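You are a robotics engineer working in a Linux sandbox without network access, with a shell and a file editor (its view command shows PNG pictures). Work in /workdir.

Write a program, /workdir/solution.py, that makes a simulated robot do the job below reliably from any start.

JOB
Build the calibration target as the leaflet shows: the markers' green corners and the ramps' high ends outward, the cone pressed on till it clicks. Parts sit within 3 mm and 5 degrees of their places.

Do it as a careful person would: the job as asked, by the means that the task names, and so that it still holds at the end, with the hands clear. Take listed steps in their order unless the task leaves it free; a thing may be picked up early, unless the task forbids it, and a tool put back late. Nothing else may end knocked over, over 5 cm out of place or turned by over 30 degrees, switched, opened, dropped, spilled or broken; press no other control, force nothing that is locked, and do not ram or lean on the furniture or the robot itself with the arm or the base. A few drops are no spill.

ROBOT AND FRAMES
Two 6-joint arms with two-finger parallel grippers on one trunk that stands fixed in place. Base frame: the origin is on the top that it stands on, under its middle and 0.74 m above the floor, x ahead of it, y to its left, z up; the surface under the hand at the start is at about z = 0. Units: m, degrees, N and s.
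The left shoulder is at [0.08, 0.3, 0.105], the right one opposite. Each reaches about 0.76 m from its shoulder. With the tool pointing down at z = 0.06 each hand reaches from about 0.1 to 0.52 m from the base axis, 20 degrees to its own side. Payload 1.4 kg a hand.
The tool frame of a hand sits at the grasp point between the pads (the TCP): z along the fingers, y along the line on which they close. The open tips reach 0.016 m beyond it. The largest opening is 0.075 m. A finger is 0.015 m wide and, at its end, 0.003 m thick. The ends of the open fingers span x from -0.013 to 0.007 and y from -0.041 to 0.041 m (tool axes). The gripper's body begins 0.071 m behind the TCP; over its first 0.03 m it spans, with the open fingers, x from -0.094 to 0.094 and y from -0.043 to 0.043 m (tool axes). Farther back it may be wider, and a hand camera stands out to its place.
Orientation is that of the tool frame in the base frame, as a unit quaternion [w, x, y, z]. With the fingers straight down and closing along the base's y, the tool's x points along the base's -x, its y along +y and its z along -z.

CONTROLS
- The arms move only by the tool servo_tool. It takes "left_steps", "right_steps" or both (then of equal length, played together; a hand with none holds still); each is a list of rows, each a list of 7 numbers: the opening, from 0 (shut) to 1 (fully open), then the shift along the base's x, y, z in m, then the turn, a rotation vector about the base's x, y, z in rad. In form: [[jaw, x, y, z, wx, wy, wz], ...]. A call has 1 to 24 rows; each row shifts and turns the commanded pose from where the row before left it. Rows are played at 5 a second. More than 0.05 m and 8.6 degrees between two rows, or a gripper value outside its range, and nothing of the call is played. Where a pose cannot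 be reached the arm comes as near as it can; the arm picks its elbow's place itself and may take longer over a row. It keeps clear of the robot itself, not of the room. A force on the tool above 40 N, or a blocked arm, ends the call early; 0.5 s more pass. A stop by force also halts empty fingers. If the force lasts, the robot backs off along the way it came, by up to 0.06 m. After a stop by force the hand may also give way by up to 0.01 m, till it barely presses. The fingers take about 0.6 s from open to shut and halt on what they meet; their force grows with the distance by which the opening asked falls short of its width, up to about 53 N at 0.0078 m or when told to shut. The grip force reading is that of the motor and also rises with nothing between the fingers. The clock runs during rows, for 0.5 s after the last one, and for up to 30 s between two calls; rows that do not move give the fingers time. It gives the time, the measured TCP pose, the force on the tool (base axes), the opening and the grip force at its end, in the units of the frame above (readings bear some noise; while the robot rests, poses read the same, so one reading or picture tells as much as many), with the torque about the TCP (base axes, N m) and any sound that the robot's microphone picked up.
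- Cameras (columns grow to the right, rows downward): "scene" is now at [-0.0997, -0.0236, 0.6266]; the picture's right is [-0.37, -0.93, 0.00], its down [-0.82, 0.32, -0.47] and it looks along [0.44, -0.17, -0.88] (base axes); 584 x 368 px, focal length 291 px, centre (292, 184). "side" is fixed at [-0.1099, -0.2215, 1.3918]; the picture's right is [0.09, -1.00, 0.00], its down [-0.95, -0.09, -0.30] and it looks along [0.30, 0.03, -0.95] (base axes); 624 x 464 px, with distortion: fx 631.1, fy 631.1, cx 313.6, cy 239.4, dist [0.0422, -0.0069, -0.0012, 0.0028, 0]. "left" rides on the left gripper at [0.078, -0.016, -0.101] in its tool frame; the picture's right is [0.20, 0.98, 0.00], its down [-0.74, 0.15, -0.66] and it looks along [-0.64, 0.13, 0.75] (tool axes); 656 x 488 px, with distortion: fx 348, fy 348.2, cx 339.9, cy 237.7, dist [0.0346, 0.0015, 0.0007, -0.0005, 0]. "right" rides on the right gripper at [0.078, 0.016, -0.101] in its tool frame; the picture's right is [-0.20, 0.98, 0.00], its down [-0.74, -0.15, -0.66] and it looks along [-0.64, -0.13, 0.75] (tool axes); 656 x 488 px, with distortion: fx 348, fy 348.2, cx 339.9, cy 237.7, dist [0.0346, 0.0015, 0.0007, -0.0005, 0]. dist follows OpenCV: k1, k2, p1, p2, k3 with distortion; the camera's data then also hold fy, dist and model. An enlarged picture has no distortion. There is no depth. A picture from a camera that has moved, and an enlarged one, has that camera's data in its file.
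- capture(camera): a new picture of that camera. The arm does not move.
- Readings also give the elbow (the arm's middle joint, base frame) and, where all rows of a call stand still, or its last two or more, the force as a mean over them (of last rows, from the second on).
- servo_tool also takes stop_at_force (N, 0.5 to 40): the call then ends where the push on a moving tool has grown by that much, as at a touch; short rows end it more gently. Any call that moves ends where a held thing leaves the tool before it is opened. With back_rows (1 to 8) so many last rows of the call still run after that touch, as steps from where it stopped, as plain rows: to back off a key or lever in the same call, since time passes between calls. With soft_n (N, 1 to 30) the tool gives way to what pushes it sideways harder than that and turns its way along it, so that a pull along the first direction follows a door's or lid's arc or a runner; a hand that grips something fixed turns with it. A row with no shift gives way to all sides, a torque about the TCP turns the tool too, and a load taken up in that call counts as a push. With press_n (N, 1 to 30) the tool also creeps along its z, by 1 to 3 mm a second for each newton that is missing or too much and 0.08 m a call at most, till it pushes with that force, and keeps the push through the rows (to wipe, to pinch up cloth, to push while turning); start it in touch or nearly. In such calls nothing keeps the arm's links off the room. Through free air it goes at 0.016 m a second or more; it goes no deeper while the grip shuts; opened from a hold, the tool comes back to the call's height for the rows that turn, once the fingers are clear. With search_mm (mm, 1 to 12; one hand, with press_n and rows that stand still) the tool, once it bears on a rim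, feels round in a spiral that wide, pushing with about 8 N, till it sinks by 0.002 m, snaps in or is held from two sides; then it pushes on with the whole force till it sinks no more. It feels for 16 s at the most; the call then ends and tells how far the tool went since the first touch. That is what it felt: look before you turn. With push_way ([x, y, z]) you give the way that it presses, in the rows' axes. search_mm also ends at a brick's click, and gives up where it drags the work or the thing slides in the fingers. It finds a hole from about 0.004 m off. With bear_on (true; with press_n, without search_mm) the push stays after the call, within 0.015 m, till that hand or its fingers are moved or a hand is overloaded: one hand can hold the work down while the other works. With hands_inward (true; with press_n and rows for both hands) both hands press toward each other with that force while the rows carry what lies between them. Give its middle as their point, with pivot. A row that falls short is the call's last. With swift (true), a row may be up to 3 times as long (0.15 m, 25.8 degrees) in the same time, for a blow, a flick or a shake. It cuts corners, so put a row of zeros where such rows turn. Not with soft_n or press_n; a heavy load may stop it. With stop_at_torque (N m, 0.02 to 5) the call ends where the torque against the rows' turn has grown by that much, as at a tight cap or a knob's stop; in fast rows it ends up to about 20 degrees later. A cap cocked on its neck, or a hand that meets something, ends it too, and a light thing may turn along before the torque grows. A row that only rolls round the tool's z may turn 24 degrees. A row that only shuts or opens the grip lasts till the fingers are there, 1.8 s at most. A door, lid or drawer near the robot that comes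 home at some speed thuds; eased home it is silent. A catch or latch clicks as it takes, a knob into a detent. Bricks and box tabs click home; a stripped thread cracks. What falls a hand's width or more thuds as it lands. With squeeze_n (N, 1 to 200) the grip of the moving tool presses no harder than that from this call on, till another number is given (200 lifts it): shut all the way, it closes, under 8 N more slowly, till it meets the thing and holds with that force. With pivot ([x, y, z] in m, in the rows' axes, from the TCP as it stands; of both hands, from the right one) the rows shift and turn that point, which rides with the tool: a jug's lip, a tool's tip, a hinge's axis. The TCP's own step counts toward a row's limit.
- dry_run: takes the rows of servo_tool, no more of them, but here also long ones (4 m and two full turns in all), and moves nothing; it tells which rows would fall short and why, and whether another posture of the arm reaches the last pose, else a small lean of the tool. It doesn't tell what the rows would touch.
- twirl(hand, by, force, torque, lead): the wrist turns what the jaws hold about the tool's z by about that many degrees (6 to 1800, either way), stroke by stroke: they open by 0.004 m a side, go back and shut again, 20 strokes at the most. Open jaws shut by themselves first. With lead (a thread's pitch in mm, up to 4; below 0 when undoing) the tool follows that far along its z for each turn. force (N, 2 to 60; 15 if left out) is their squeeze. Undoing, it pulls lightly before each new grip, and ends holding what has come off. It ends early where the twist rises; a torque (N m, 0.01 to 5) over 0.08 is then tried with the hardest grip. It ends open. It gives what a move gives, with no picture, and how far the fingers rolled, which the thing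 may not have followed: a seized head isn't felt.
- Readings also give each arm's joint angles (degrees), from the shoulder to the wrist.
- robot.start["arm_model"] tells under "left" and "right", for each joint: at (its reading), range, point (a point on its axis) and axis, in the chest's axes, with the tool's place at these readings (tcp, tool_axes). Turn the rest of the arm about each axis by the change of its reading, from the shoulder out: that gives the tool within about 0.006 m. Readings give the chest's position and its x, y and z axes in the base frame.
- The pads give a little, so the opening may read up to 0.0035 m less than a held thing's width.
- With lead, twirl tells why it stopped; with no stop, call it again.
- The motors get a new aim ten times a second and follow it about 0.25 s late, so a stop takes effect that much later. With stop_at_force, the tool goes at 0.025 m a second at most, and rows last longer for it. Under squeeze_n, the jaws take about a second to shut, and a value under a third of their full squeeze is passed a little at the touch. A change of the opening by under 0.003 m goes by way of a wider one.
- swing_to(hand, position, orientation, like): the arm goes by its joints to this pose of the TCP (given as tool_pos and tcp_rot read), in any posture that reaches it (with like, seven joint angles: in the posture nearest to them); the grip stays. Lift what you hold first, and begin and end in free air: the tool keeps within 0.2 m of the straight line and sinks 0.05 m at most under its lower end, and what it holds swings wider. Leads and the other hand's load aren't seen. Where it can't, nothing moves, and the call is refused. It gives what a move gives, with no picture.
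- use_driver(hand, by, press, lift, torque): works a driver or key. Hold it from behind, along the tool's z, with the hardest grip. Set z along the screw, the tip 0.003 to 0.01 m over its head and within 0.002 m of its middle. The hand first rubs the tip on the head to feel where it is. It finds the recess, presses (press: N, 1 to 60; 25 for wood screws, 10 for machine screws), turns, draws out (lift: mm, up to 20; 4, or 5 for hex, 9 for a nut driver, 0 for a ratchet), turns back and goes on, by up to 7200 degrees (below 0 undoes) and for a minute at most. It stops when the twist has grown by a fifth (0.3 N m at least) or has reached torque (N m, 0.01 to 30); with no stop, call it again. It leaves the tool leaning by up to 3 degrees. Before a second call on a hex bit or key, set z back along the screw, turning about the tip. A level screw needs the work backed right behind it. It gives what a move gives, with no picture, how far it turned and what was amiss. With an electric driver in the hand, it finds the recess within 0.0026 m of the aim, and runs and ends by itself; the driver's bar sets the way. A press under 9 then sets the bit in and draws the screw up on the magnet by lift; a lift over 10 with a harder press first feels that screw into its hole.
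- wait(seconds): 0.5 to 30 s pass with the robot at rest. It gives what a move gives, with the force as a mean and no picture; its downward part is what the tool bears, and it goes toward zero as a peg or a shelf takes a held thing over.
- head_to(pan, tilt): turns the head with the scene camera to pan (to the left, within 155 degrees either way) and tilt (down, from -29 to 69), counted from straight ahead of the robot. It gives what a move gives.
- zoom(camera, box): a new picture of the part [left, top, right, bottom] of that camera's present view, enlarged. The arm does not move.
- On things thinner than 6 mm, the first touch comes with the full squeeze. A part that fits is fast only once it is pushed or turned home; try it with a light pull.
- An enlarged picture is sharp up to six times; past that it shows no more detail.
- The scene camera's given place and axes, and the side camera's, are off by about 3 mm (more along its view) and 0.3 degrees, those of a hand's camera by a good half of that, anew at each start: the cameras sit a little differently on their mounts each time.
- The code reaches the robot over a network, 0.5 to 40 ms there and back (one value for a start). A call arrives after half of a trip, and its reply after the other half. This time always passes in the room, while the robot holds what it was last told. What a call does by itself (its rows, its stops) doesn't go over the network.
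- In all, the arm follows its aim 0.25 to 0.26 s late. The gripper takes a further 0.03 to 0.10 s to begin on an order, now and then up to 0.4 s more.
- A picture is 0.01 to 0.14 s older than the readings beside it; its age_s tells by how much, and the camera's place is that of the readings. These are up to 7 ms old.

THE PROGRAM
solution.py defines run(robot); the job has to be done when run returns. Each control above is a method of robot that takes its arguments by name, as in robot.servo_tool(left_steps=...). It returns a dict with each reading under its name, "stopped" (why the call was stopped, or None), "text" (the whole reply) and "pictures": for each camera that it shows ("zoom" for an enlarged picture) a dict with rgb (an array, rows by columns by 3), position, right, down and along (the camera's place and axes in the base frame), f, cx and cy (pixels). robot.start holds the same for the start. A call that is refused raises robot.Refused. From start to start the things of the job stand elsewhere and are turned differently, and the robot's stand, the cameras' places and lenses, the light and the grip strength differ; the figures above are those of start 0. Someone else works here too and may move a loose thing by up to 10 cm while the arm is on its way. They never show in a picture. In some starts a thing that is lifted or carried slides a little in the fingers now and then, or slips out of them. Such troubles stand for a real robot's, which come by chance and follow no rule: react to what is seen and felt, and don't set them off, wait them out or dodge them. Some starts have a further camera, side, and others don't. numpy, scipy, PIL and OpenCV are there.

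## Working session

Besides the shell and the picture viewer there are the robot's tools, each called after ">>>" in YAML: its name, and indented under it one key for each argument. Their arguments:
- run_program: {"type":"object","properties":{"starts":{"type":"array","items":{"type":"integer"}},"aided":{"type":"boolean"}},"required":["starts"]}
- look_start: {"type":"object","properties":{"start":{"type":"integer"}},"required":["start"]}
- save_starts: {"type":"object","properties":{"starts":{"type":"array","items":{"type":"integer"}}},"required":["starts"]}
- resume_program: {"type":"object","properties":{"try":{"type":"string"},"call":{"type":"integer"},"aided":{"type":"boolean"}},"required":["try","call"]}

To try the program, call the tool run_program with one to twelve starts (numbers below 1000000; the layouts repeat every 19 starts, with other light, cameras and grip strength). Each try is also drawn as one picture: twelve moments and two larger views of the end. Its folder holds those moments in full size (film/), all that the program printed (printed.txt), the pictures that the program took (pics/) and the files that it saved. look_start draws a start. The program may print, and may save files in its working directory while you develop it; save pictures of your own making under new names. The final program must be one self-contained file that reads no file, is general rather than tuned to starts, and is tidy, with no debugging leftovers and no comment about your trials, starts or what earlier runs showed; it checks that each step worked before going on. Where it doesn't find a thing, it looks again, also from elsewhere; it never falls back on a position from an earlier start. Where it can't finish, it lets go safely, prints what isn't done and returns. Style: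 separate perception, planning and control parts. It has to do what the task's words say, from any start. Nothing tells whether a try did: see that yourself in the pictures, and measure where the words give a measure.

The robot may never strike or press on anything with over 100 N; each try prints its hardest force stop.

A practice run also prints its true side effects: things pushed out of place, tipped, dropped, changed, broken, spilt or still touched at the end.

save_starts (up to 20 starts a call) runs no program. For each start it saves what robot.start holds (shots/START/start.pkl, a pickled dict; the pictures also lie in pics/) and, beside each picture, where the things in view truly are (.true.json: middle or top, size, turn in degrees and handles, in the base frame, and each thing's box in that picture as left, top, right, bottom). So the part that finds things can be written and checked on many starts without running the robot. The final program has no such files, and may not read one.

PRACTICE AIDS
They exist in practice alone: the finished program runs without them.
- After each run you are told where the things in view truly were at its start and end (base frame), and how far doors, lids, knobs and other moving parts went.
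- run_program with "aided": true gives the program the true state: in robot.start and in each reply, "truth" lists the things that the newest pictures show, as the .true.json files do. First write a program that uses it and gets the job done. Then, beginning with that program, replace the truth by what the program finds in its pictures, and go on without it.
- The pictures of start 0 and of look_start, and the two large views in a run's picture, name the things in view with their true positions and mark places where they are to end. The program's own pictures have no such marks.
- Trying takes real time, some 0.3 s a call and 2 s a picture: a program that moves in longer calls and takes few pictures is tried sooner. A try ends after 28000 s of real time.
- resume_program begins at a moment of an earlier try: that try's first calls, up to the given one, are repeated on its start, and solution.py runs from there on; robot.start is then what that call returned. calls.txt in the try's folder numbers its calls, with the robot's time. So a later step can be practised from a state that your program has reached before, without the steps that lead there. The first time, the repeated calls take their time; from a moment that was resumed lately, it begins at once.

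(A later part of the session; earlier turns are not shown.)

```bash
cd /workdir && cat src/35_calibration.py src/37_bench.py src/40_planning.py
```

```text
class Calibration:
    """Where a hand truly is at given joint angles: a Kalman filter on the arm's errors.

    Its state holds the joints' offsets, their sag under gravity, the arm's shift against the
    bench, the hand's offset on the wrist, and what is left over near the present posture.
    """

    OFFSETS, SAG, SHIFT, HAND, LOCAL = slice(0, 6), slice(6, 12), slice(12, 15), slice(15, 21), slice(21, 27)
    DEVIATIONS = np.r_[[2.2 * DEG] * 6, np.array([0.1, 5, 5, 12, 12, 0.1]) * DEG, [9 * MM] * 3,
                       [2 * MM] * 3, [0.3 * DEG] * 3, [1.2 * MM] * 3, [0.25 * DEG] * 3]

    def __init__(self, kinematics):
        self.kinematics = kinematics
        self.state, self.cov = np.zeros(27), np.diag(self.DEVIATIONS ** 2)
        self.fingers = np.eye(4)        # the fingers against their nominal place before the camera

    def sagging(self, angles, state):
        tool, points, axes = self.kinematics.chain(angles)
        weight = (tool[..., None, :3, 3] + points[..., 5:, :]) / 2
        return state[self.OFFSETS] + state[self.SAG] * np.cross(weight - points, axes)[..., 2]

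    def ends(self, state):
        """The errors at the base and at the hand."""
        hand, local = state[self.HAND], state[self.LOCAL]
        return state[self.SHIFT] + local[:3], pose_of(hand[:3], rot(hand[3:] + local[3:])) @ self.fingers

    def tool(self, angles, state=None):
        state = self.state if state is None else state
        shift, hand = self.ends(state)
        return shifted(self.kinematics.chain(angles + self.sagging(angles, state))[0] @ hand, shift)

    def solve(self, tools):
        shift, hand = self.ends(self.state)
        angles = true = self.kinematics.solve(shifted(tools, -shift) @ inverse(hand))
        for _ in range(3):
            angles = true - self.sagging(angles, self.state)
        return angles

    def forget(self, turn):
        """Lets the local error fade as the joints turn."""
        kept = np.ones(27)
        kept[self.LOCAL] = np.exp(-norm(turn) / (60 * DEG))
        self.state = kept * self.state
        self.cov = np.outer(kept, kept) * self.cov + np.diag((1 - kept ** 2) * self.DEVIATIONS ** 2)

    def sensitivity(self, angles, pivot):
        """How the state moves a point that rides with the hand (6 x 27)."""
        tool = self.tool(angles)
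        rider = inverse(tool) @ pose_of(pivot)
        return np.array([step_between(tool @ rider, self.tool(angles, self.state + change) @ rider) / 1e-5
                         for change in 1e-5 * np.eye(27)]).T

    def sight(self, angles, view, things, others, looseness, least):
        """Finds things in a hand camera's view, and learns from where they appear.

        `looseness` is the covariance of their own pose. Gives the things as they lie, or None
        if the match has less than the `least` quality.
        """
        pivot = things[0].centre
        rate = self.sensitivity(angles, pivot)
        total = rate @ self.cov @ rate.T + looseness
        match = locate(view, things, others, pivot, total, 12 if np.trace(total[:3, :3]) > (12 * MM) ** 2 else 3)
        note_match(view, things, others, pivot, match, total)  #D
        if quality(match) < least:
            return None
        surprise = np.linalg.solve(total, match.step)
        gain = self.cov @ rate.T @ np.linalg.inv(total)
        self.state = self.state - self.cov @ rate.T @ surprise
        self.cov = self.cov - gain @ (total - match.cov) @ gain.T
        return moved(things, looseness @ surprise, pivot)
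class Trouble(Exception):
    """A step did not work out; the bench has to be looked at anew."""


WORK_AREA = (0.12, 0.62), (-0.7, 0.3)
WIDE_AREA = (-0.04, 0.72), (-0.8, 0.42)
FOUND = 0.5             # the least quality of a match that counts as a find


def area_points(region, height=0.03):
    return np.array(list(itertools.product(*region, (0, height))))


def misplacement(thing, pose):
    """How far a thing is from a pose: the distance and the angle."""
    step = step_between(pose, thing.pose)
    angle = norm(step[3:]) if thing.kind.symmetry else angle_between(pose[:3, 2], thing.pose[:3, 2])
    return norm(step[:3]), angle


def lies_at(thing, pose, distance=2.2 * MM, angle=4 * DEG):
    return all(np.less(misplacement(thing, pose), (distance, angle)))


class Bench:
    """What is known of the things on the table, as the head camera finds them."""

    def __init__(self, robot):
        self.camera = HeadCamera(robot)
        self.plate, self.trays, self.easels = None, [], []
        self.parts = []         # those that are neither seated nor in a hand
        self.seated = {}
        self.mirages = []       # finds that a closer look did not bear out
        self.clicked = False    # whether the cone's catch holds

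    @property
    def supports(self):
        return [self.plate] + self.trays if self.plate else []

    def things(self, *left_out):
        everything = self.supports + self.easels + self.parts + list(self.seated.values())
        return [thing for thing in everything if thing not in left_out]

    def pose_in(self, seat):
        return self.plate.pose @ seat.on_plate

    def open_seats(self):
        return [seat for step in STEPS for seat in step if seat not in self.seated]

    def missing(self, kind, arms):
        return PART_KINDS.count(kind) - sum(thing.kind is kind for thing in self.things() + arms)

    def sits_in(self, seat, part):
        if seat.kind is part.kind is CONE:
            return self.clicked and lies_at(part, self.pose_in(seat), 8 * MM, 10 * DEG)
        return seat.kind is part.kind and lies_at(part, self.pose_in(seat))

    def tick_off(self, part):
        """Counts a part as seated if it sits in one of its seats; tells whether it does."""
        for seat in self.open_seats():
            if self.sits_in(seat, part):
                self.parts.remove(part)
                self.seated[seat] = Thing(part.kind, self.pose_in(seat))
                return True
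        return False

    def reopen(self, seat, pose):
        del self.seated[seat]
        self.parts.append(Thing(seat.kind, pose, astray=True))

    def hear(self, sounds):
        """Follows the cone's catch, which snaps as it takes and pops as it lets go."""
        for sound in re.findall("snap|click|pop", sounds):
            self.clicked = sound != "pop"
        for seat in [seat for seat in self.seated if seat.kind is CONE and not self.clicked]:
            self.reopen(seat, self.pose_in(seat))

    def find_fixtures(self, view, whole, arms):
        """Finds the plate, the leaflet's easel and the trays."""
        def find(source, kind, region, known):
            found = search(source, kind, region, [], known)
            note("search", kind.name, [(t.pose[:3, 3], quality(m)) for t, m in found[:2]])  #D
            return [thing for thing, match in found[:1] if quality(match) > FOUND]

        for plate, _ in [] if self.plate else search(view, PLATE, WORK_AREA, [], arms)[:1]:
            self.camera.level_on(view, plate, arms)
            plate, match = settle(view, plate, arms, 3 * MM)
            note("plate quality", quality(match))  #D
            self.plate, whole.pose = plate if quality(match) > FOUND else None, view.pose
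        if not self.plate:
            raise Trouble("the base plate is not in sight")
        self.easels = find(whole, LEAFLET, ((0.3, 0.7), (-0.6, 0.3)), arms + [self.plate]) or self.easels
        for kind in TRAYS:
            if all(tray.kind is not kind for tray in self.trays):
                self.trays += find(view, kind, WORK_AREA, arms + self.supports + self.easels)

    def check_parts(self, view, arms):
        """Forgets the parts that are no longer where they were."""
        for seat, part in list(self.seated.items()):
            covered = any(other.lies_over(seat) for other in self.seated)
            found, match = settle(view, part, self.things(part) + arms, 1.5 * MM)
            note("seated?", seat.name, quality(match), match.seen, np.divide(misplacement(found, self.pose_in(seat)), (MM, DEG)))  #D
            if not covered and (quality(match) < 0.8 * FOUND or not self.sits_in(seat, found)):
                self.reopen(seat, found.pose)
        checked = [settle(view, part, self.things(part) + arms, 2 * MM) for part in self.parts]
        self.parts = [part for part, match in checked if quality(match) > FOUND]

    def find_parts(self, view, arms, region, astray):
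        """Searches a view for the parts that are missing."""
        for kind in SEARCH_ORDER:
            if (missing := self.missing(kind, arms)) > 0:
                found = search(view, kind, region, self.supports, self.things(*self.supports) + arms, missing, astray)
                note("search", kind.name, astray, [(t.pose[:3, 3], t.pose[2, :3], quality(m)) for t, m in found[:missing + 1]])  #D
                self.parts += [thing for thing, match in found if quality(match) > FOUND and not self.is_mirage(thing)][:missing]

    def is_mirage(self, thing):
        return sum(other.kind is thing.kind and lies_at(thing, other.pose, 10 * MM, 20 * DEG) for other in self.mirages) > 1

    def survey(self, arms):
        """Looks over the bench; `arms` are the things of the robot that hide parts of it."""
        if not self.plate:
            self.camera.turn_to(area_points(WORK_AREA).mean(0))
        whole = self.camera.overview()
        view = self.camera.look(area_points(WORK_AREA), 0.75 * MM)
        self.find_fixtures(view, whole, arms)
        self.check_parts(view, arms)
        self.find_parts(view, arms, WORK_AREA, astray=False)
        self.find_parts(view, arms, WIDE_AREA, astray=True)
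        note_view(view, self.things(), "survey")  #D
        note_bench(self)  #D
# ======================================================================================
# Planning: grasps, and paths that keep clear of the things
# ======================================================================================

YAWS = np.arange(0, 360, 15) * DEG
TILTS = np.arange(-175, 181, 5) * DEG
GAP = 6 * MM            # between an open finger and the part
HOVER = 35 * MM         # how far above its goal a hand stops to look
REGRASP = 8             # the cost of putting a part down on its way

# How an arm takes a part; `grasp` is the tool's pose in the part's frame.
Plan = namedtuple("Plan", "cost arm part width grasp")


class Terrain:
    """The things as a map of heights; whatever clears it can also rise straight up."""

    CELL, CORNER, SIZE = 2 * MM, (-0.35, -0.95), (600, 900)
    MARGINS = np.array([2, 4, 8, 12, 20]) * MM

    def __init__(self, things):
        heights = np.zeros(self.SIZE, np.float32)
        for thing in things:
            for solid in thing.kind.solids:
                rows, columns = self.cells(apply(thing.pose, solid.corners))
                window = np.s_[rows.min():rows.max() + 1, columns.min():columns.max() + 1]
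                xy = np.moveaxis(np.mgrid[window], 0, -1) * self.CELL + self.CORNER
                heights[window] = np.maximum(heights[window], solid.top(xy, thing.pose))
        self.layers = [cv2.dilate(heights, cv2.getStructuringElement(cv2.MORPH_ELLIPSE, (size, size)))
                       for size in 2 * np.int32(self.MARGINS / self.CELL + 0.5) + 1]

    def cells(self, points):
        return tuple(((points[..., k] - self.CORNER[k]) / self.CELL + 0.5).clip(0, self.SIZE[k] - 1).astype(np.int32)
                     for k in (0, 1))

    def room_around(self, points):
        """How far the table is free around points."""
        return self.CELL * cv2.distanceTransform(np.uint8(self.layers[0] == 0), cv2.DIST_L2, 5)[self.cells(points)]

    def clearance(self, tools, points, landing=False):
        """For each tool pose, how many of the margins its points keep.

        When `landing`, the fingertips need no margin beneath them.
        """
        share = np.clip((TIP - 3 * MM - points[:, 2]) / (80 * MM), 0, 1) if landing else np.ones(len(points))
        placed = np.float32(points) @ np.float32(tools[:, :3, :3]).transpose(0, 2, 1) + np.float32(tools[:, None, :3, 3])
        tool, point = np.nonzero(placed[..., 2] < self.layers[-1][self.cells(placed)] + self.MARGINS[-1])
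        close, kept = placed[tool, point], np.full(len(tools), len(self.MARGINS))
        cells = self.cells(close)
        for layer, margin in zip(self.layers, self.MARGINS):
            kept[tool[close[:, 2] < layer[cells] + margin * share[point] + 0.5 * MM]] -= 1
        return kept


def hand_turns(tilts):
    return rot(YAWS[:, None] * EZ) @ rot(-tilts[:, None, None] * EY) @ DOWN


@functools.lru_cache(None)
def grasps_for(grip):
    """Tool poses in a part's frame, by tilt and yaw."""
    tilts = TILTS[np.abs(TILTS) <= grip.tilt]
    reach = (grip.height - grip.floor - 6.5 * MM * np.abs(np.sin(tilts))) / np.abs(np.cos(tilts))
    reach = np.clip(reach, -MM, grip.reach)
    contact = np.c_[-reach / 5, 0 * reach, TIP - reach]
    turns = hand_turns(tilts)[:, np.isin(np.round(YAWS / DEG), grip.yaws or range(360))]
    return pose_of(grip.height * EZ - (turns @ contact[:, None, :, None])[..., 0], turns)


def landing_costs(arm, terrain, tools, width, rise, focus=TIP):
    """How awkward tool poses are: how the hand leans, how cramped the arm is there and `rise`
    above, and how closely the camera's view of the point `focus` ahead passes other things."""
    costs = np.full(tools.shape[:-2], np.inf)
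    points = arm.shape.points(width + 2 * GAP)
    lowest = (tools[..., 2, :3] @ points[::8].T).min(-1) + tools[..., 2, 3]
    usable = (tools[..., 2, 2] < -0.2) & (np.abs(tools[..., 2, 1]) < 0.5) & (lowest > 0)
    if usable.any():
        tools = tools[usable]
        angles = arm.model.solve(np.stack([tools, shifted(tools, rise * EZ)]))
        room = arm.kinematics.room(angles).min(0) / DEG
        posture = np.interp(room, [0, 2.5, 5, 10, 20, 40], [25, 4, 1.8, 0.7, 0.25, 0], left=np.inf)
        posture += 0.2 * angles[0, :, 5] ** 2 + 40 * tools[:, 2, 1] ** 2 + (np.arccos(-tools[:, 2, 2].clip(-1)) / (28 * DEG)) ** 2
        kept = terrain.clearance(tools[room >= 0], points, landing=True)
        in_sight = terrain.clearance(tools[room >= 0], np.linspace(focus * EZ, arm.shape.camera, 30)[9:])
        posture[room >= 0] += np.array([np.inf, 16, 6, 2, 0.6, 0])[kept] + np.array([8, 7, 5, 3, 1, 0])[in_sight]
        costs[usable] = posture
    return costs


def lookout(arm, terrain, point):
    """The best tool pose from which to look at a point, and its cost."""
    options = []
    for distance in np.array([60, 90, 130]) * MM:
        tools = pose_of(point, hand_turns(np.arange(-20, 51, 10) * DEG)).reshape(-1, 4, 4) @ pose_of(-distance * EZ)
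        costs = landing_costs(arm, terrain, tools, 50 * MM, 0, distance) + distance / (30 * MM)
        options.append((costs.min(), tools[costs.argmin()]))
    return min(options, key=lambda option: option[0])


def stops_for(kind, goal, terrain):
    """Where a part can be put down to be taken anew: on the free table, or turned in its seat.

    A stop is a list: the pose in which the part rests, and any from which it tips into that one.
    """
    ways = [[pose_of(rotation=rot(yaw * EZ)) @ pose for pose in [rest, *kind.brinks(rest)]]
            for rest in kind.rests(12)[:1 if kind in DISCS else None]
            for yaw in (YAWS[::2] if kind.symmetry or rest[2, 2] < 0.99 else [0]) if rest[2, 2] > -0.7]
    spots = np.array(list(itertools.product(np.arange(0.15, 0.46, 0.03), np.arange(-0.6, 0.25, 0.03), [0])))
    spots = scattered(spots[terrain.room_around(spots) > kind.radius + 25 * MM], 40)
    few = scattered(spots, 9)
    stops = [[shifted(pose, spot) for pose in way] for way in ways
             for spot in (spots if way[0][2, 2] > 0.99 and not kind.symmetry else few)]
    return stops + [[goal @ pose_of(rotation=rot(yaw * EZ))] for yaw in YAWS[6::6] if kind.symmetry]


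def scattered(points, count):
    """So many of the points, spread evenly over the area that they cover."""
    centres = kmeans2(points, thinned(points, count), minit="matrix")[0] if len(points) > count else points
    return points[[norm(points - centre).argmin() for centre in centres]]


class Route:
    """The ways for a part to get to its goal: directly, or put down and taken anew at stops."""

    def __init__(self, terrains, kind, goal, stops=()):
        self.terrains, self.kind, self.poses = terrains, kind, [goal, *itertools.chain(*stops)]
        self.rises = [kind.depth + 15 * MM] + [HOVER] * (len(self.poses) - 1)
        self.setting = {}
        for arm, grip in itertools.product(terrains, kind.holds):
            costs = np.array([self.costs(arm, grip, pose, rise) for pose, rise in zip(self.poses, self.rises)])
            self.setting[arm, grip] = costs if kind.symmetry else costs.min(2, keepdims=True)
        tipping = np.hstack([[0]] + [range(len(stop)) for stop in stops])
        self.remaining = np.r_[0, np.full(len(self.poses) - 1, np.inf)]
        for costs in list(self.setting.values()) * 4:
            from_rest = (costs + self.onward(costs)).min((1, 2))[np.arange(len(tipping)) - tipping]
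            self.remaining = np.minimum(self.remaining, from_rest + REGRASP * (1 + tipping / 2))

    def costs(self, arm, grip, pose, rise):
        """The costs of holding the part so at a pose; a kind's first holds are the firmest."""
        tools = pose @ grasps_for(grip)
        return landing_costs(arm, self.terrains[arm], tools, grip.width, rise) + self.kind.holds.index(grip)

    def onward(self, costs):
        """For each grasp, the cost of the cheapest way on from holding the part so."""
        return (costs + self.remaining[:, None, None]).min(0)

    def taking(self, part):
        """The plan for taking the part as it lies."""
        plans = []
        for (arm, grip), setting in self.setting.items():
            totals = (self.costs(arm, grip, part.pose, HOVER) + self.onward(setting)).ravel()
            plans.append(Plan(totals.min(), arm, part, grip.width, grasps_for(grip).reshape(-1, 4, 4)[totals.argmin()]))
        return min(plans, key=lambda plan: plan.cost)

    def landing(self, arm):
        """Where an arm best sets down the part as it lies in its fingers: the cost and the pose."""
        spins = pose_of(rotation=rot(YAWS[:1 if self.kind.symmetry else None, None] * EZ))
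        options = []
        for pose, rise, remaining in zip(self.poses, self.rises, self.remaining):
            tools = shifted(pose @ spins @ inverse(arm.held.pose), 3 * MM * EZ)
            costs = landing_costs(arm, self.terrains[arm], tools, arm.width - GAP, rise - 10 * MM) + remaining
            options.append((costs.min(), pose @ spins[costs.argmin()]))
        return min(options, key=lambda option: option[0])


def ladder(arm, terrain, points, tool):
    """Joint angles that raise the tool rung by rung, leaning it outward where the wrist needs that."""
    rises, leans = np.arange(0, 0.26, 0.01), np.arange(0, 60, 1.5) * DEG
    outward = np.cross(unit((tool[:3, 3] - arm.kinematics.base) * [1, 1, 0]), EZ)
    tools = pose_of(tool[:3, 3] + rises[:, None, None] * EZ, rot(leans[:, None] * outward) @ tool[:3, :3])
    angles = arm.model.solve(tools)
    usable = arm.kinematics.room(angles) > 2 * DEG
    usable[0, 0] = True
    chosen = np.arange(len(rises)), usable.argmax(1)
    kept = terrain.clearance(tools[chosen], points)
    fine = usable.any(1) & ((kept >= min(3, kept[0])) | (chosen[1] == 0))
    return angles[chosen][np.logical_and.accumulate(fine)]


def between(start, end, spacing=2 * DEG):
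    return np.linspace(start, end, int(np.abs(end - start).max() / spacing) + 2)


def travel_path(arm, terrain, points, goal):
    """Joint angles that take the hand up, across at the lowest safe height, and down to a goal."""
    start = arm.tool
    up, down = [ladder(arm, terrain, points, tool) for tool in (start, goal)]
    drawn_in = np.array([0, -5, 95, 65, 90, 0]) * DEG
    options = []
    for detour, height in itertools.product((0, 0.5, 1), np.arange(min(start[2, 3], goal[2, 3]), 0.26, 0.01)):
        a, b = [rungs[:1 + max(0, round((height - tool[2, 3]) / 0.01))] for rungs, tool in ((up, start), (down, goal))]
        vias = [q + detour * (drawn_in - q) * [0, 1, 1, 1, 1, 0] for q in np.linspace(a[-1], b[-1], 6)[[1, 4]]]
        across = np.vstack([between(p, q) for p, q in zip([a[-1], *vias], [*vias, b[-1]])])
        kept = terrain.clearance(arm.model.tool(across), points).min()
        options.append((kept, np.vstack([a, across, b[::-1]])))
        if kept == len(Terrain.MARGINS):
            note("path height", height, "detour", detour)  #D
            return options[-1][1]
    kept, path = max(options, key=lambda option: option[0])
    note("path is tight", kept)  #D
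    if kept < 2:
        raise Trouble("there is no free path for the hand")
    return path
```

```bash
cd /workdir && cat src/50_control.py src/55_worker.py
```

```text
# ======================================================================================
# Control: moving soft joints precisely, and looking through a hand's camera
# ======================================================================================

BACKLASH = np.array([0.2, 0, 0, 0, 0.12, 0.05]) * DEG       # half of each joint's free play
RESOLUTION = np.array([0.04, 0.04, 0.04, 0.06, 0.08, 0.2]) * DEG


def tool_reading(reply, side):
    w, x, y, z = reply[side + "_tcp_rot"]
    return pose_of(reply[side + "_tool_pos"], Rotation.from_quat([x, y, z, w]).as_matrix())


class Friction:
    """Learns how far a joint stays behind its command: a bias, and a band against its direction.

    The first six states are the error of the commanded pose as this program has added it up.
    """

    def __init__(self):
        self.bias, self.band = np.zeros(6), np.array([0.22, 0.55, 0.47, 0.3, 0.3, 0.4]) * DEG
        self.cov = np.diag(np.r_[[0] * 6, [0.1 * DEG] * 6, [0.08 * DEG] * 6] ** 2)
        self.lose_track(1.5 * MM, 0.4 * DEG)

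    def lose_track(self, shift, turn):
        self.cov[:6, :6] += spread(shift, turn)

    def learn(self, jacobian, lag, directions, turn):
        """Takes in the lag of the joints that have a direction; gives the command's error."""
        drift = np.array([0.03, 0.1, 0.06, 0.04, 0.03, 0.03]) * DEG
        self.cov[6:, 6:] += np.diag(np.r_[drift, drift / 2] ** 2) * (0.05 + min(1, norm(turn) / (20 * DEG)))
        rate = np.c_[np.linalg.pinv(jacobian), np.eye(6), np.diag(directions)][directions != 0]
        surprise = np.clip(lag - self.bias - directions * self.band, -DEG, DEG)[directions != 0]
        gain = self.cov @ rate.T @ np.linalg.inv(rate @ self.cov @ rate.T + (0.18 * DEG) ** 2 * np.eye(len(rate)))
        self.cov = self.cov - gain @ rate @ self.cov
        error, bias, band = (gain @ surprise).reshape(3, 6)
        self.bias, self.band = self.bias + bias, np.clip(self.band + band, 0.1 * DEG, 1.2 * DEG)
        return error


class Arm:
    """One arm with its gripper and camera. Poses are true ones, in the frame of the bench."""

    def __init__(self, robot, side):
        self.robot, self.side = robot, side
        self.kinematics = Kinematics(robot.start["arm_model"][side], robot.start["chest position"])
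        self.model, self.friction = Calibration(self.kinematics), Friction()
        self.command = tool_reading(robot.start, side)
        self.mount = inverse(self.command) @ View(robot.start["pictures"][side]).pose
        self.shape = HandShape(self.mount[:3, 3])
        self.angles = self.kinematics.at        # of the links, beyond the joints' free play
        self.opening = FULL_OPENING             # as commanded
        self.held = None                        # the part in the fingers, in the tool frame
        self.read(robot.start)

    def read(self, reply):
        self.reply, self.width = reply, reply[self.side + "_grip_width"]
        self.motors = self.kinematics.solve(tool_reading(reply, self.side))
        angles = np.clip(self.angles, self.motors - BACKLASH, self.motors + BACKLASH)
        self.model.forget(angles - self.angles)
        self.angles = angles

    @property
    def tool(self):
        return self.model.tool(self.angles)

    def body(self, tool=None):
        return self.kinematics.body(self.kinematics.solve(self.tool if tool is None else tool))

    def points(self):
        """Surface points of the hand and of what it holds, in the tool frame."""
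        load = [apply(self.held.pose, self.held.kind.skin[::3, :3])] if self.held else []
        return np.vstack([self.shape.points(max(self.width, self.opening))] + load)

    # ---- moving

    def send(self, commands):
        """Plays commanded poses as rows, with more rows where a step is too long for one."""
        poses = [self.command]
        for command in commands:
            step = step_between(poses[-1], command)
            count = 1 + int(max(norm(step[:3]) / (48 * MM), norm(step[3:]) / (8.4 * DEG)))
            poses += list(stepped(poses[-1], np.linspace(0, step, count + 1)[1:]))
        rows = [[self.opening / FULL_OPENING, *step_between(a, b).tolist()] for a, b in zip(poses, poses[1:])]
        for first in range(0, len(rows), 24):
            self.read(self.robot.servo_tool(**{self.side + "_steps": rows[first:first + 24]}))
            self.command = poses[min(first + 24, len(rows))]
            note_wrench(self)  #D
            if self.reply["stopped"] or "out of reach" in self.reply["text"]:
                note("TEXT", self.reply["text"][:400])  #D
                self.command = self.slack_command()
                self.friction.lose_track(4 * MM, DEG)
                raise Trouble(f"the {self.side} arm stopped short: {self.reply['stopped'] or 'out of reach'}")

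    def follow(self, path, pace, free=True, push=0):
        """Takes the links along a path at `pace` metres a row, leading each joint by its friction.

        Friction is learned from moves in `free` air; `push` adds a last row that far downward.
        """
        start, commanded = self.motors, self.kinematics.solve(self.command)
        steps = [step_between(a, b) for a, b in itertools.pairwise(self.kinematics.chain(path)[0])]
        length = np.cumsum([0] + [max(norm(s[:3]) / pace, norm(s[3:]) / (6.5 * DEG)) + 1e-9 for s in steps])
        speeds = np.ones(int(length[-1]) + (3 if length[-1] > 1 else 1))
        speeds[[0, -1]] = 0.5, 0.25
        marks = np.r_[0, np.cumsum(speeds)] / speeds.sum() * length[-1]
        rows = np.stack([np.interp(marks, length, joint) for joint in path.T], 1)
        moving = np.ptp(rows, axis=0) > RESOLUTION
        directions = np.sign(np.diff(rows, axis=0) + 1e-6 * (rows[-1] - rows[0])) * moving
        leading = rows[1:] + self.friction.bias + directions * (BACKLASH + self.friction.band)
        commands = list(self.kinematics.chain(np.where(moving, leading, commanded))[0])
        commands += [shifted(commands[-1], -push * EZ)]
        self.send(commands)
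        note_move(self, path, directions[-1])  #D
        if free:
            lag = self.kinematics.solve(self.command) - self.motors
            error = self.friction.learn(self.kinematics.jacobian(self.motors), lag, directions[-1], self.motors - start)
            self.command = stepped(self.command, -error)

    def slide_to(self, goal, pace=12 * MM, **options):
        """Moves the tool in a straight line."""
        path = self.model.solve(stepped(self.tool, np.linspace(0, step_between(self.tool, goal), 9)))
        if self.kinematics.room(path[-1]) < -1.5 * DEG:
            raise Trouble("the pose is out of reach")
        self.follow(path - path[0] + self.angles, pace, **options)

    def rise(self, height, **options):
        self.slide_to(shifted(self.tool, height * EZ), **options)

    def travel(self, terrain, goal):
        self.follow(travel_path(self, terrain, self.points(), goal), 28 * MM)

    def press(self, goal):
        """Presses down a few newtons harder, holding the tool in line with a pose."""
        step = 0.7 * step_between(self.tool, goal)
        step[2] = -4 * MM
        self.send([stepped(self.command, step)])

    @property
    def push(self):
        return self.reply[self.side + "_contact_force"][2]

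    def slack_command(self):
        """The commanded pose at which the arm pushes nowhere."""
        return self.kinematics.chain(self.motors + self.friction.bias)[0]

    def relax(self, rows=2):
        self.send(stepped(self.command, np.linspace(0, step_between(self.command, self.slack_command()), rows + 1)[1:]))

    def set_jaws(self, opening):
        self.opening = min(opening, FULL_OPENING)
        self.relax(3)

    # ---- looking

    def look(self, points=None):
        """A picture from the hand's camera; with points, enlarged around them."""
        if points is None:
            view = View(self.robot.capture(camera=self.side)["pictures"][self.side])
            self.lens = view
        else:
            self.lens.pose = self.camera
            pixels = self.lens.project(points)
            size = self.lens.size * np.clip(1.15 * (np.ptp(pixels, axis=0) / self.lens.size).max(), 0.25, 0.9)
            corner = np.clip((pixels.min(0) + pixels.max(0) - size) / 2, 0, self.lens.size - size)
            view = View(self.robot.zoom(camera=self.side, box=np.r_[corner, corner + size].tolist())["pictures"]["zoom"])
        note_rest(self, view)  #D
        view.pose = self.camera
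        return view

    @property
    def camera(self):
        return self.tool @ inverse(self.model.fingers) @ self.mount

    def load(self):
        """What the hand holds, in the frame of the bench."""
        return Thing(self.held.kind, self.tool @ self.held.pose)

    def in_the_picture(self):
        return fingers_at(self.tool, self.width) + [Thing(PALM, self.tool)] + ([self.load()] if self.held else [])

    def sight(self, view, things, others, looseness=spread(0.05 * MM, 0.02 * DEG), least=0.3):
        found = self.model.sight(self.angles, view, things, others + self.in_the_picture(), looseness, least)
        view.pose = self.camera
        return found

    def find_fingers(self):
        """Measures where the open fingers are before the camera; gives the match's quality."""
        tool = self.tool
        fingers = fingers_at(tool, self.width)
        view = self.look(np.vstack([finger.contour(self.camera[:3, 3])[:, :3] for finger in fingers]))
        match = locate(view, fingers, [], view.eye, spread(1.7 * MM, 0.17 * DEG))
        note_match(view, fingers, [], view.eye, match, match.cov)  #D
        return quality(match), self.model.fingers @ inverse(tool) @ motion(match.step, view.eye) @ tool

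    def find_load(self, others, looseness):
        """Measures how the part lies in the fingers; gives the match and the part in the tool frame."""
        tool, load = self.tool, self.load()
        pivot, others = apply(tool, 8 * MM * EZ), others + fingers_at(tool, self.width)
        view = self.look(load.centre + (1.25 + looseness / 20) * (apply(load.pose, load.kind.corners) - load.centre))
        cov = spread(looseness * np.array([1, 0.3, 1]) * MM, looseness * np.array([0.5, 2, 0.5]) * DEG, tool[:3, :3])
        match = locate(view, [load], others, pivot, cov)
        note_match(view, [load], others, pivot, match, cov, tool[:3, :3])  #D
        return match, Thing(load.kind, inverse(tool) @ motion(match.step, pivot) @ load.pose)
PARKING = {"left": (25, 0.26), "right": (-120, 0.32)}       # azimuth and distance from the arm's base
RETRIES = np.array([(0, 0, 0), (0, 0, 0), (1.5, 0, 0), (-1.5, 0, 0), (0, 1.5, 0), (0, -1.5, 0)]) * MM
CLICK_FORCE = 33        # the hardest push on the cone, in N
EMPTY = 5 * MM          # fingers that are closer hold nothing


def nearest_spin(kind, goal, pose):
    """The goal pose of a part, spun about its axis to be nearest to its pose if it is round."""
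    if kind.symmetry:
        return goal
    return pose_of(goal[:3, 3], turn_onto(pose[:3, 2], goal[:3, 2]) @ pose[:3, :3])


class Worker(Arm):
    """An arm with its skills at the bench; each is guided and checked through the hand's camera."""

    def __init__(self, robot, side, bench):
        self.bench, self.partner = bench, None
        self.calibrated = False
        super().__init__(robot, side)

    def read(self, reply):
        super().read(reply)
        self.bench.hear(str(reply.get("heard")))

    def terrain(self, left_out=None, partner=None):
        """What the hand has to clear; `partner` is the other arm's tool pose, if not its present one."""
        robot = [MAST, Thing(SHOULDER, pose_of(self.kinematics.base)), self.partner.body(partner)]
        return Terrain(self.bench.things(left_out) + robot)

    def azimuth_of(self, point):
        return np.arctan2(*(point - self.kinematics.base)[1::-1]) / DEG

    def pose_around(self, azimuth, distance, height, lean, roll=0):
        """A tool pose by its place around the arm's base, with its angles in degrees."""
        heading = rot(EZ * azimuth * DEG)
        return pose_of(self.kinematics.base + heading @ [distance, 0, height],
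                       heading @ rot(-EY * lean * DEG) @ rot(EZ * roll * DEG) @ DOWN)

    def draw_in(self):
        self.slide_to(self.pose_around(self.azimuth_of(self.tool[:3, 3]), 0.3, 0.17, 15), 25 * MM)

    @property
    def parking(self):
        return self.pose_around(*PARKING[self.side], 0.16, 15)

    def park(self):
        if norm(self.parking[:3, 3] - self.tool[:3, 3]) > 0.04:
            self.travel(self.terrain(), self.parking)

    def calibrate(self):
        """Learns the arm's errors from a few looks at the nearest large fixture."""
        bench = self.bench
        target = min(bench.supports, key=lambda thing: norm(thing.centre - self.kinematics.base) - thing.kind.radius)
        self.opening, finger_fits = FULL_OPENING, []
        for turn, *place in ((0, 0.25, 0.18, 10, 0), (-20, 0.3, 0.15, 5, 50), (15, 0.3, 0.15, 5, -50)):
            self.travel(self.terrain(), self.pose_around(self.azimuth_of(target.centre) + turn, *place))
            view = self.look()
            for _ in range(2 if turn == 0 else 1):
                self.sight(view, [target] + bench.things(target, *bench.easels), bench.easels)
            finger_fits.append(self.find_fingers())
        self.model.fingers = max(finger_fits, key=lambda fit: fit[0])[1]
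        self.calibrated = True

    # ---- looking

    def look_near(self, point):
        """A view from the hand, whose pose is corrected on the fixtures around a point."""
        view, bench = self.look(), self.bench
        if ground_heights(point[None, :2], [bench.plate])[0]:
            self.sight(view, [bench.plate], bench.things(bench.plate))
        elif near := [thing for thing in bench.supports if norm(thing.centre - point) < thing.kind.radius + 0.1]:
            self.sight(view, near, bench.things(*near), sliding(0.4 * MM, 0.1 * DEG))
        return view

    def spot(self, part, distance):
        """Looks at a part, which may be off by about `distance`, and updates its pose."""
        view = self.look_near(part.centre)
        found = self.sight(view, [part], self.bench.things(part), sliding(distance, distance * DEG / MM, part.astray), 0.4)
        if not found:
            self.bench.parts.remove(part)
            self.bench.mirages.append(part)
            raise Trouble(f"the {part.kind.name} is not where it was")
        part.pose = nearest_spin(part.kind, found[0].pose, part.pose)

    def check_load(self, looseness):
        """Updates how the part lies in the fingers, searching wider if it has slid."""
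        if self.width < EMPTY:
            raise Trouble(f"the {self.held.kind.name} has slipped out of the fingers")
        fits = []
        for factor in (1, 3, 8):
            fits.append(self.find_load(self.bench.things(), looseness * factor))
            match, held = max(fits, key=lambda fit: quality(fit[0]))
            hidden = fits[0][0].seen < 0.35
            if quality(match) > 0.58 or hidden:
                break
        if quality(match) > 0.42:
            self.held = held
        elif not hidden:
            raise Trouble(f"the {held.kind.name} is not seen in the fingers")

    def check_load_at(self, goal, looseness=1):
        self.check_load(looseness)
        self.look_near(goal[:3, 3])
        note_truth(self)  #D

    # ---- taking

    def approach(self, plan):
        """Hovers over a part and looks at it; tells whether it lies as planned."""
        planned = plan.part.pose
        self.opening = min(plan.width + 2 * GAP, FULL_OPENING)
        self.travel(self.terrain(), shifted(planned @ plan.grasp, HOVER * EZ))
        self.spot(plan.part, 3 * MM)
        return lies_at(plan.part, planned, 6 * MM, 10 * DEG)

    def take(self, plan):
        part = plan.part
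        self.slide_to(shifted(part.pose @ plan.grasp, 6 * MM * EZ))
        self.spot(part, 1.5 * MM)
        for tolerance in np.linspace(1.1, 2.7, 5) * MM:
            self.slide_to(part.pose @ plan.grasp)
            error = norm(step_between(self.tool, part.pose @ plan.grasp)[:3])
            note("grasp error", step_between(self.tool, part.pose @ plan.grasp) / UNITS)  #D
            if error < tolerance:
                break
        if error > 4 * MM:
            raise Trouble(f"the fingers do not get round the {part.kind.name}")
        self.set_jaws(0)
        note("closed", self.width, self.reply[self.side + "_grasp_force"], step_between(self.tool, part.pose @ plan.grasp) / UNITS)  #D
        if abs(self.width - plan.width) > 5 * MM:
            raise Trouble(f"the fingers missed the {part.kind.name}")
        self.bench.parts.remove(part)
        self.held = Thing(part.kind, inverse(self.tool) @ part.pose)
        note_truth(self)  #D

    def lift(self):
        self.rise(HOVER - 10 * MM, free=False)
        self.check_load(2)
        note_truth(self)  #D

    # ---- setting down

    def aim(self, goal, height=0):
        """The tool's pose that holds the part so high above a goal."""
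        return shifted(nearest_spin(self.held.kind, goal, self.load().pose), height * EZ) @ inverse(self.held.pose)

    def height_over(self, goal):
        return self.load().pose[2, 3] - goal[2, 3]

    def align(self, goal, depth):
        """Brings the part in line with its goal, just above where it enters."""
        for attempt in range(4):
            self.slide_to(self.aim(goal, depth + max(5 - attempt, 3) * MM))
            self.check_load_at(goal)
            error = step_between(self.load().pose, self.aim(goal, depth) @ self.held.pose)
            note("align error", error / UNITS)  #D
            if norm(error[:2]) < (0.7 + 0.1 * attempt) * MM and norm(error[3:]) < 1.2 * DEG:
                return

    def lower(self, goal, depth):
        """Lowers the part in stages; tells whether it went most of the way in."""
        for stage in np.arange(depth - 9 * MM, 6 * MM, -15 * MM):
            self.slide_to(self.aim(goal, stage), 5 * MM, free=False)
            note("stage", stage, self.height_over(goal), self.reply[self.side + "_contact_force"])  #D
            if self.height_over(goal) > stage + 6 * MM:
                return False
        self.slide_to(self.aim(goal), 5 * MM, free=False, push=3 * MM)
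        note("insert error", step_between(self.tool, self.aim(goal)) / UNITS, self.reply[self.side + "_contact_force"])  #D
        note_truth(self)  #D
        for _ in range(3):
            if depth and self.height_over(goal) > 1.5 * MM and self.push < 16:
                self.press(self.aim(goal))
                note("push", step_between(self.tool, self.aim(goal)) / UNITS, self.reply[self.side + "_contact_force"])  #D
        return self.height_over(goal) < 6 * MM

    def click_on(self, goal):
        """Presses the cone harder and harder; tells whether it clicked."""
        for _ in range(14):
            if self.bench.clicked or self.push > CLICK_FORCE:
                break
            self.press(self.aim(goal))
            note("press", step_between(self.tool, self.aim(goal)) / UNITS, self.reply[self.side + "_contact_force"])  #D
        return self.bench.clicked

    def set_down(self, goal, depth):
        """Carries the part to a goal, into or onto which it slides by `depth`."""
        kind = self.held.kind
        self.travel(self.terrain(), shifted(goal, (depth + 15 * MM) * EZ) @ inverse(self.held.pose))
        self.check_load_at(goal, 2)
        for offset in RETRIES:
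            self.align(shifted(goal, offset), depth)
            entered = self.lower(shifted(goal, offset), depth)
            latching = kind is CONE and depth
            if latching and (self.bench.clicked or entered and self.click_on(goal)):
                return
            self.relax()
            self.check_load_at(goal)
            note("set", entered, step_between(self.load().pose, self.aim(goal) @ self.held.pose) / UNITS)  #D
            if entered and not latching and lies_at(self.load(), goal, 5 * MM, 8 * DEG):
                return
            self.rise(depth + 6 * MM - self.height_over(goal), free=False)
        raise Trouble(f"the {kind.name} does not go into its place")

    def let_go(self):
        self.held = None
        self.set_jaws(self.width + 2 * GAP)
        self.rise(HOVER - 10 * MM)

    def release(self, goal):
        """Lets go of the part and looks how it lies."""
        part = Thing(self.held.kind, goal, astray=True)
        self.bench.parts.append(part)
        self.let_go()
        self.spot(part, 1.5 * MM)
        note("released", np.divide(misplacement(part, goal), (MM, DEG)))  #D
        return part

    def put_aside(self):
        """Lays the part on a free spot of the table, however it lies in the fingers."""
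        terrain, points = self.terrain(), self.points()
        tools = np.array([self.pose_around(azimuth, distance, 0, 10)
                          for azimuth in range(-55, 56, 5) for distance in (0.2, 0.25, 0.3, 0.35)])
        tools = shifted(tools[tools[:, 1, 3] < WORK_AREA[1][1] - 0.05], (2 * MM - apply(tools[0], points)[:, 2].min()) * EZ)
        tool = tools[np.argmax(terrain.clearance(shifted(tools, HOVER * EZ), points) + terrain.room_around(tools[:, :3, 3]))]
        self.travel(terrain, shifted(tool, HOVER * EZ))
        self.slide_to(tool, 5 * MM, free=False)
        self.let_go()

    def recover(self):
        """After a setback: stops pushing, and opens the fingers unless they still hold their part."""
        self.relax()
        if self.held and self.width < EMPTY:
            self.held = None
        if not self.held and not self.opening:
            self.set_jaws(self.width + 2 * GAP)
```

```bash
cd /workdir && cat src/60_job.py dev/devwrap.py dev/build.py dev/sub.py; ls dev
```

```text
# ======================================================================================
# The job: the leaflet's steps in their order, with a new look at the bench after each setback
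# ======================================================================================

PATIENCE = 12           # tries for one seat
AWKWARD = 14            # a plan that costs more is worth putting the part down on its way


class Job:
    def __init__(self, robot):
        self.setbacks = (Trouble, robot.Refused)
        self.bench = Bench(robot)
        self.arms = right, left = [Worker(robot, side, self.bench) for side in ("right", "left")]
        right.partner, left.partner = left, right
        self.landings = 0       # tries to set down the part that is held

    def survey(self):
        for arm in self.arms:
            if self.bench.plate:
                arm.recover()
            else:
                arm.draw_in()
            arm.park()
        self.bench.survey([arm.body() for arm in self.arms] + [arm.load() for arm in self.arms if arm.held])

    def parts_of(self, kind):
        return [part for part in self.bench.parts if part.kind is kind]

    def look_around(self, kind):
        """Searches the table through the hands' cameras for a part that the head does not see."""
        right, left = self.arms
        outlooks = [(right, azimuth, 0.2, 0.15, 0) for azimuth in (-90, -45, 0, 45)]
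        outlooks += [(right, azimuth, 0.33, 0.15, 5) for azimuth in (70, 35, 0, -35)]
        outlooks += [(left, azimuth, 0.25, 0.15, 0) for azimuth in (0, -40, -80)]
        for arm, *place in outlooks:
            self.ready(arm)
            with contextlib.suppress(Trouble):
                arm.travel(arm.terrain(), arm.pose_around(*place))
                view = arm.look_near(arm.tool[:3, 3])
                self.bench.find_parts(view, arm.in_the_picture() + [arm.partner.body()], WIDE_AREA, astray=True)
                note_view(view, self.bench.things(), "around")  #D
            if self.parts_of(kind):
                return
        raise Trouble(f"no {kind.name} is in sight")

    def ready(self, arm):
        arm.partner.park()
        if not arm.calibrated:
            arm.calibrate()

    def route(self, seat, part=None, relay=False):
        terrains = {arm: arm.terrain(part, arm.partner.parking) for arm in self.arms}
        goal = self.bench.pose_in(seat)
        return Route(terrains, seat.kind, goal, stops_for(seat.kind, goal, terrains[self.arms[0]]) if relay else ())

    def choose(self, seats):
        """The plan for the first seat, with the part that leaves the best choice for the others."""
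        parts = self.parts_of(seats[0].kind)
        plans = [[self.route(seat, part).taking(part) for part in parts] for seat in seats if seat.kind is seats[0].kind]
        note("costs", [[plan.cost for plan in row] for row in plans])  #D
        order = min(itertools.permutations(range(len(parts))),
                    key=lambda picks: sum(min(row[k].cost, 2 * AWKWARD) for row, k in zip(plans, picks)))
        plan = plans[0][order[0]]
        if plan.cost > AWKWARD:
            plan = self.route(seats[0], plan.part, relay=True).taking(plan.part)
        if not np.isfinite(plan.cost):
            raise Trouble(f"no grasp takes the {plan.part.kind.name} to its place")
        return plan

    def fetch(self, seats):
        if not self.parts_of(seats[0].kind):
            self.look_around(seats[0].kind)
        plan = self.choose(seats)
        known = plan.arm.calibrated
        self.ready(plan.arm)
        note_plan(plan, seats[0])  #D
        if known and plan.arm.approach(plan) and not self.bench.tick_off(plan.part):
            self.landings = 0
            plan.arm.take(plan)
            plan.arm.lift()

    def deliver(self, arm, seat):
        cost, goal = self.route(seat).landing(arm)
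        if cost > AWKWARD:
            cost, goal = self.route(seat, relay=True).landing(arm)
        note("LANDING", cost, goal[:3, 3], goal[2, :3])  #D
        self.landings += 1
        if not np.isfinite(cost) or self.landings > 2:
            arm.put_aside()
            raise Trouble(f"the {seat.kind.name} had to be put aside")
        arm.set_down(goal, seat.kind.depth if np.allclose(goal[:3, 3], self.bench.pose_in(seat)[:3, 3]) else 0)
        self.bench.tick_off(arm.release(goal))

    def advance(self):
        """Does the next thing for the first open seat."""
        seats = self.bench.open_seats()
        if not any(arm.held for arm in self.arms):
            self.fetch(seats)
        for arm in self.arms:
            if arm.held:
                self.deliver(arm, next(seat for seat in seats if seat.kind is arm.held.kind))

    def run(self):
        tries, surveyed = Counter(), False
        while tries[len(self.bench.seated)] < PATIENCE:
            tries[len(self.bench.seated)] += 1
            try:
                if not surveyed or not self.bench.open_seats():
                    self.survey()
                    surveyed = True
                if not self.bench.open_seats():
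                    print("The target is built.")
                    return
                self.advance()
            except self.setbacks as setback:
                print("Setback:", setback)
                note("SETBACK", setback)  #D
                surveyed = False
        self.give_up()

    def give_up(self):
        for arm in self.arms:
            with contextlib.suppress(*self.setbacks):
                arm.recover()
                if arm.held:
                    arm.put_aside()
                arm.park()
        print("Not done:", "; ".join(seat.name for seat in self.bench.open_seats()))


def run(robot):
    Job(robot).run()
# ---- development wrapper
import time as _time, pickle as _pickle, traceback as _tb, os as _os
UNITS = np.r_[[MM]*3, [DEG]*3]
_S = dict(n=0, t=0, truth=None, log=None, k=0, bench=None, t0=_time.time(), moves=[], fixes=[], world=np.eye(4), views=[])
def _fmt(a):
    if isinstance(a, (float, np.floating)): return f"{a:.4f}".rstrip('0') if abs(a) < 0.7 else f"{a:.2f}"
    if isinstance(a, np.ndarray) and a.ndim == 1 and len(a) == 6: return '[' + ' '.join(f"{x:.2f}" for x in a) + ']'
    if isinstance(a, (np.ndarray, list, tuple)): return '[' + ' '.join(_fmt(x) for x in a) + ']'
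    return str(a)
def note(*a):
    if _S['log'] is None: _S['log'] = open('log.txt', 'w')
    _S['log'].write(f"{_S['n']} {_S['t']:.0f}s " + ' '.join(_fmt(x) for x in a) + '\n'); _S['log'].flush()
def _draw(view, things, im, col, others=None):
    c = view.outline(things, others)[0]
    p = np.round(view.project(c[:, :3])).astype(int); p = p[view.contains(p)]
    im[p[:, 1], p[:, 0]] = col
def note_view(view, things, tag):
    im = np.ascontiguousarray(view.rgb[..., ::-1])
    cv2.imwrite(f"s{_S['n']:04d}.png", im)
    _S.setdefault('surveys', []).append(dict(n=_S['n'], pose=view.pose, focal=view.focal, middle=view.middle, dist=view.distortion, things=_pack(things), truth=_S['truth']))
    if things: _draw(view, things, im, (0, 255, 0))
    cv2.imwrite(f"v{_S['n']:04d}_{tag}.jpg", im, [cv2.IMWRITE_JPEG_QUALITY, 88, cv2.IMWRITE_JPEG_SAMPLING_FACTOR, cv2.IMWRITE_JPEG_SAMPLING_FACTOR_444])
def _pack(ts): return [(t.kind.name if t.kind.name != 'finger' else 'finger%d' % (1 if t.kind is FINGERS[1] else -1), t.pose) for t in ts if t.kind.name != 'arm']
def note_match(view, things, others, pivot, match, cov, axes=np.eye(3)):
    A = np.kron(np.eye(2), axes)
    note('  see', things[0].kind.name, len(things), 'step', A.T @ match.step / UNITS, 'sd0', np.round(np.sqrt(np.trace(cov[:3, :3])) / MM, 1), 'sd', np.sqrt(np.diag(A.T @ match.cov @ A)) / UNITS, f"e{match.edges:.2f} c{match.colours:.2f} s{match.seen:.2f}")
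    _S['views'].append(dict(n=getattr(view, 'n', _S['n']), pose=view.pose, focal=view.focal, middle=view.middle, dist=view.distortion, things=_pack(things), others=_pack(others), pivot=pivot, cov=cov, match=tuple(match)))
def note_found(f): _S['found'] = f
def note_rest(arm, view):
    view.n = _S['n']
    e = step_between(arm.kinematics.chain(arm.motors)[0] @ arm.mount, view.pose) / UNITS
    _S['fixes'].append(dict(n=_S['n'], side=arm.side, motors=arm.motors, angles=arm.angles, given=view.pose, truth=_S['truth'], width=arm.width))
def note_move(arm, path, d):
    lag = arm.kinematics.solve(arm.command) - arm.motors
    e = step_between(arm.model.tool(path[-1]), arm.tool) / UNITS
    note('    move', np.round(norm(step_between(*arm.model.tool(path[[0, -1]]))[:3]) / MM, 1), 'err', e, 'dq', (arm.angles - path[-1]) / DEG, ''.join('-0+'[int(x) + 1] for x in d))
    _S['moves'].append(dict(n=_S['n'], side=arm.side, start=path[0], goal=path[-1], d=d, lag=lag, motors=arm.motors, bias=arm.friction.bias, band=arm.friction.band))
def note_wrench(arm):
    _S.setdefault('wrench', []).append(dict(n=_S['n'], side=arm.side, motors=arm.motors, lag=arm.kinematics.solve(arm.command) - arm.motors, F=np.r_[arm.reply[arm.side + '_contact_force'], arm.reply[arm.side + '_torque']], width=arm.width))
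def note_bench(b):
    _S['bench'] = b; _S['world'] = pose_of([0.285, -0.2, 0]) @ inverse(b.plate.pose)
    for t in b.things(*b.seated.values()): note('thing', t.kind.name, (_S['world'] @ t.pose)[:3, 3], np.round(rotvec((_S['world'] @ t.pose)[:3, :3]) / DEG, 1))
    note('plate', b.plate.pose[:3, 3], rotvec(b.plate.pose[:3, :3]) / DEG)
def note_truth(arm):
    if not _S['truth'] or not arm.held: return
    t = Thing(arm.held.kind, _S['world'] @ arm.load().pose)
    c = [x for x in _S['truth'] if norm(np.array(x['centre']) - t.centre) < 0.02]
    if c:
        x = min(c, key=lambda x: norm(np.array(x['centre']) - t.centre))
        note('  TRUTH', x['name'], 'mine-true', np.round((t.centre - x['centre']) / MM, 1), 'tilt', x.get('tilt'), np.round(angle_between(t.pose[:3, 2], EZ) / DEG, 1), 'yaw', x.get('yaw'), np.round(np.arctan2(-t.pose[1, 0], -t.pose[0, 0]) / DEG, 1), x['centre'])
def note_plan(p, seat):
    tool = p.part.pose @ p.grasp
    note('PLAN', getattr(seat, 'name', seat), p.arm.side, 'cost', p.cost, 'from', p.part.pose[:3, 3], 'tilt', round(np.arcsin(-p.grasp[2, 0]) / DEG), 'q', p.arm.model.solve(tool) / DEG, 'real', round(_time.time() - _S['t0']))
class _Rec:
    def __init__(s, r): s.r = r; s.start = r.start; s.Refused = r.Refused
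    def __getattr__(s, name):
        def call(**k):
            _S['n'] += 1
            r = getattr(s.r, name)(**k)
            _S['t'] = r.get('time', _S['t']); _S['truth'] = r.get('truth', _S['truth'])
            extra = {a: b for a, b in r.items() if not (a.startswith(('left_', 'right_', 'chest', 'head')) or 'joints allow' in a or a in ('text', 'time', 'truth', 'pictures')) and b}
            if extra and name not in ('capture', 'zoom'): note('REPLY', extra)
            return r
        return call
_run = run
def run(robot):
    try: _run(_Rec(robot))
    except BaseException:
        note(_tb.format_exc()); print(_tb.format_exc()[-300:])
    note('END real', round(_time.time() - _S['t0']), 'cpu', round(_time.process_time()))
    _pickle.dump({**{k: _S[k] for k in ('moves', 'fixes', 'world', 'views', 'wrench', 'surveys') if k in _S}, 'start': {k: v for k, v in robot.start.items() if k != 'pictures'}}, open('log.pkl', 'wb'))
import glob,sys
final=len(sys.argv)>1 and sys.argv[1]=='final'
s='\n\n\n'.join(open(f).read().strip('\n') for f in sorted(glob.glob('/workdir/src/*.py')))+'\n'
if final: s=''.join(l for l in s.splitlines(True) if not l.rstrip().endswith('#D'))
else:
    s+='\n\n'+open('/workdir/dev/devwrap.py').read()
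    for f in sys.argv[1:]: s+='\n'+open(f).read()
compile(s,'solution.py','exec');open('/workdir/solution.py','w').write(s);print(len(s.splitlines()),'lines')
def sub(f,a,b):
    import glob
    f=glob.glob(f'/workdir/src/{f}*')[0] if not '/' in f else f
    s=open(f).read();assert s.count(a)==1,(s.count(a),a);open(f,'w').write(s.replace(a,b))
def between(f,a,b,new):
    import glob
    f=glob.glob(f'/workdir/src/{f}*')[0] if not '/' in f else f
    s=open(f).read();assert s.count(a)==1,(s.count(a),a);i=s.index(a);j=s.index(b,i+1) if b else len(s);open(f,'w').write(s[:i]+new+s[j:])
an1.py
an10.py
an11.py
an12.py
an13.pkl
an13.py
an14.py
an2.py
an3.py
an4.py
an5.py
an6.py
an7.py
an8.py
an9.py
b_cone.py
b_parts.py
b_plate.py
base0.py
build.py
bundle.py
devwrap.py
explore3.py
fit0.py
kin0.py
lib.py
mont.py
ov.py
sol_008.py
sub.py
t_aside.py
t_astray.py
t_fix.py
t_kin.py
t_lie.py
t_plan.py
t_search.py
util.py
x_fric.py
```

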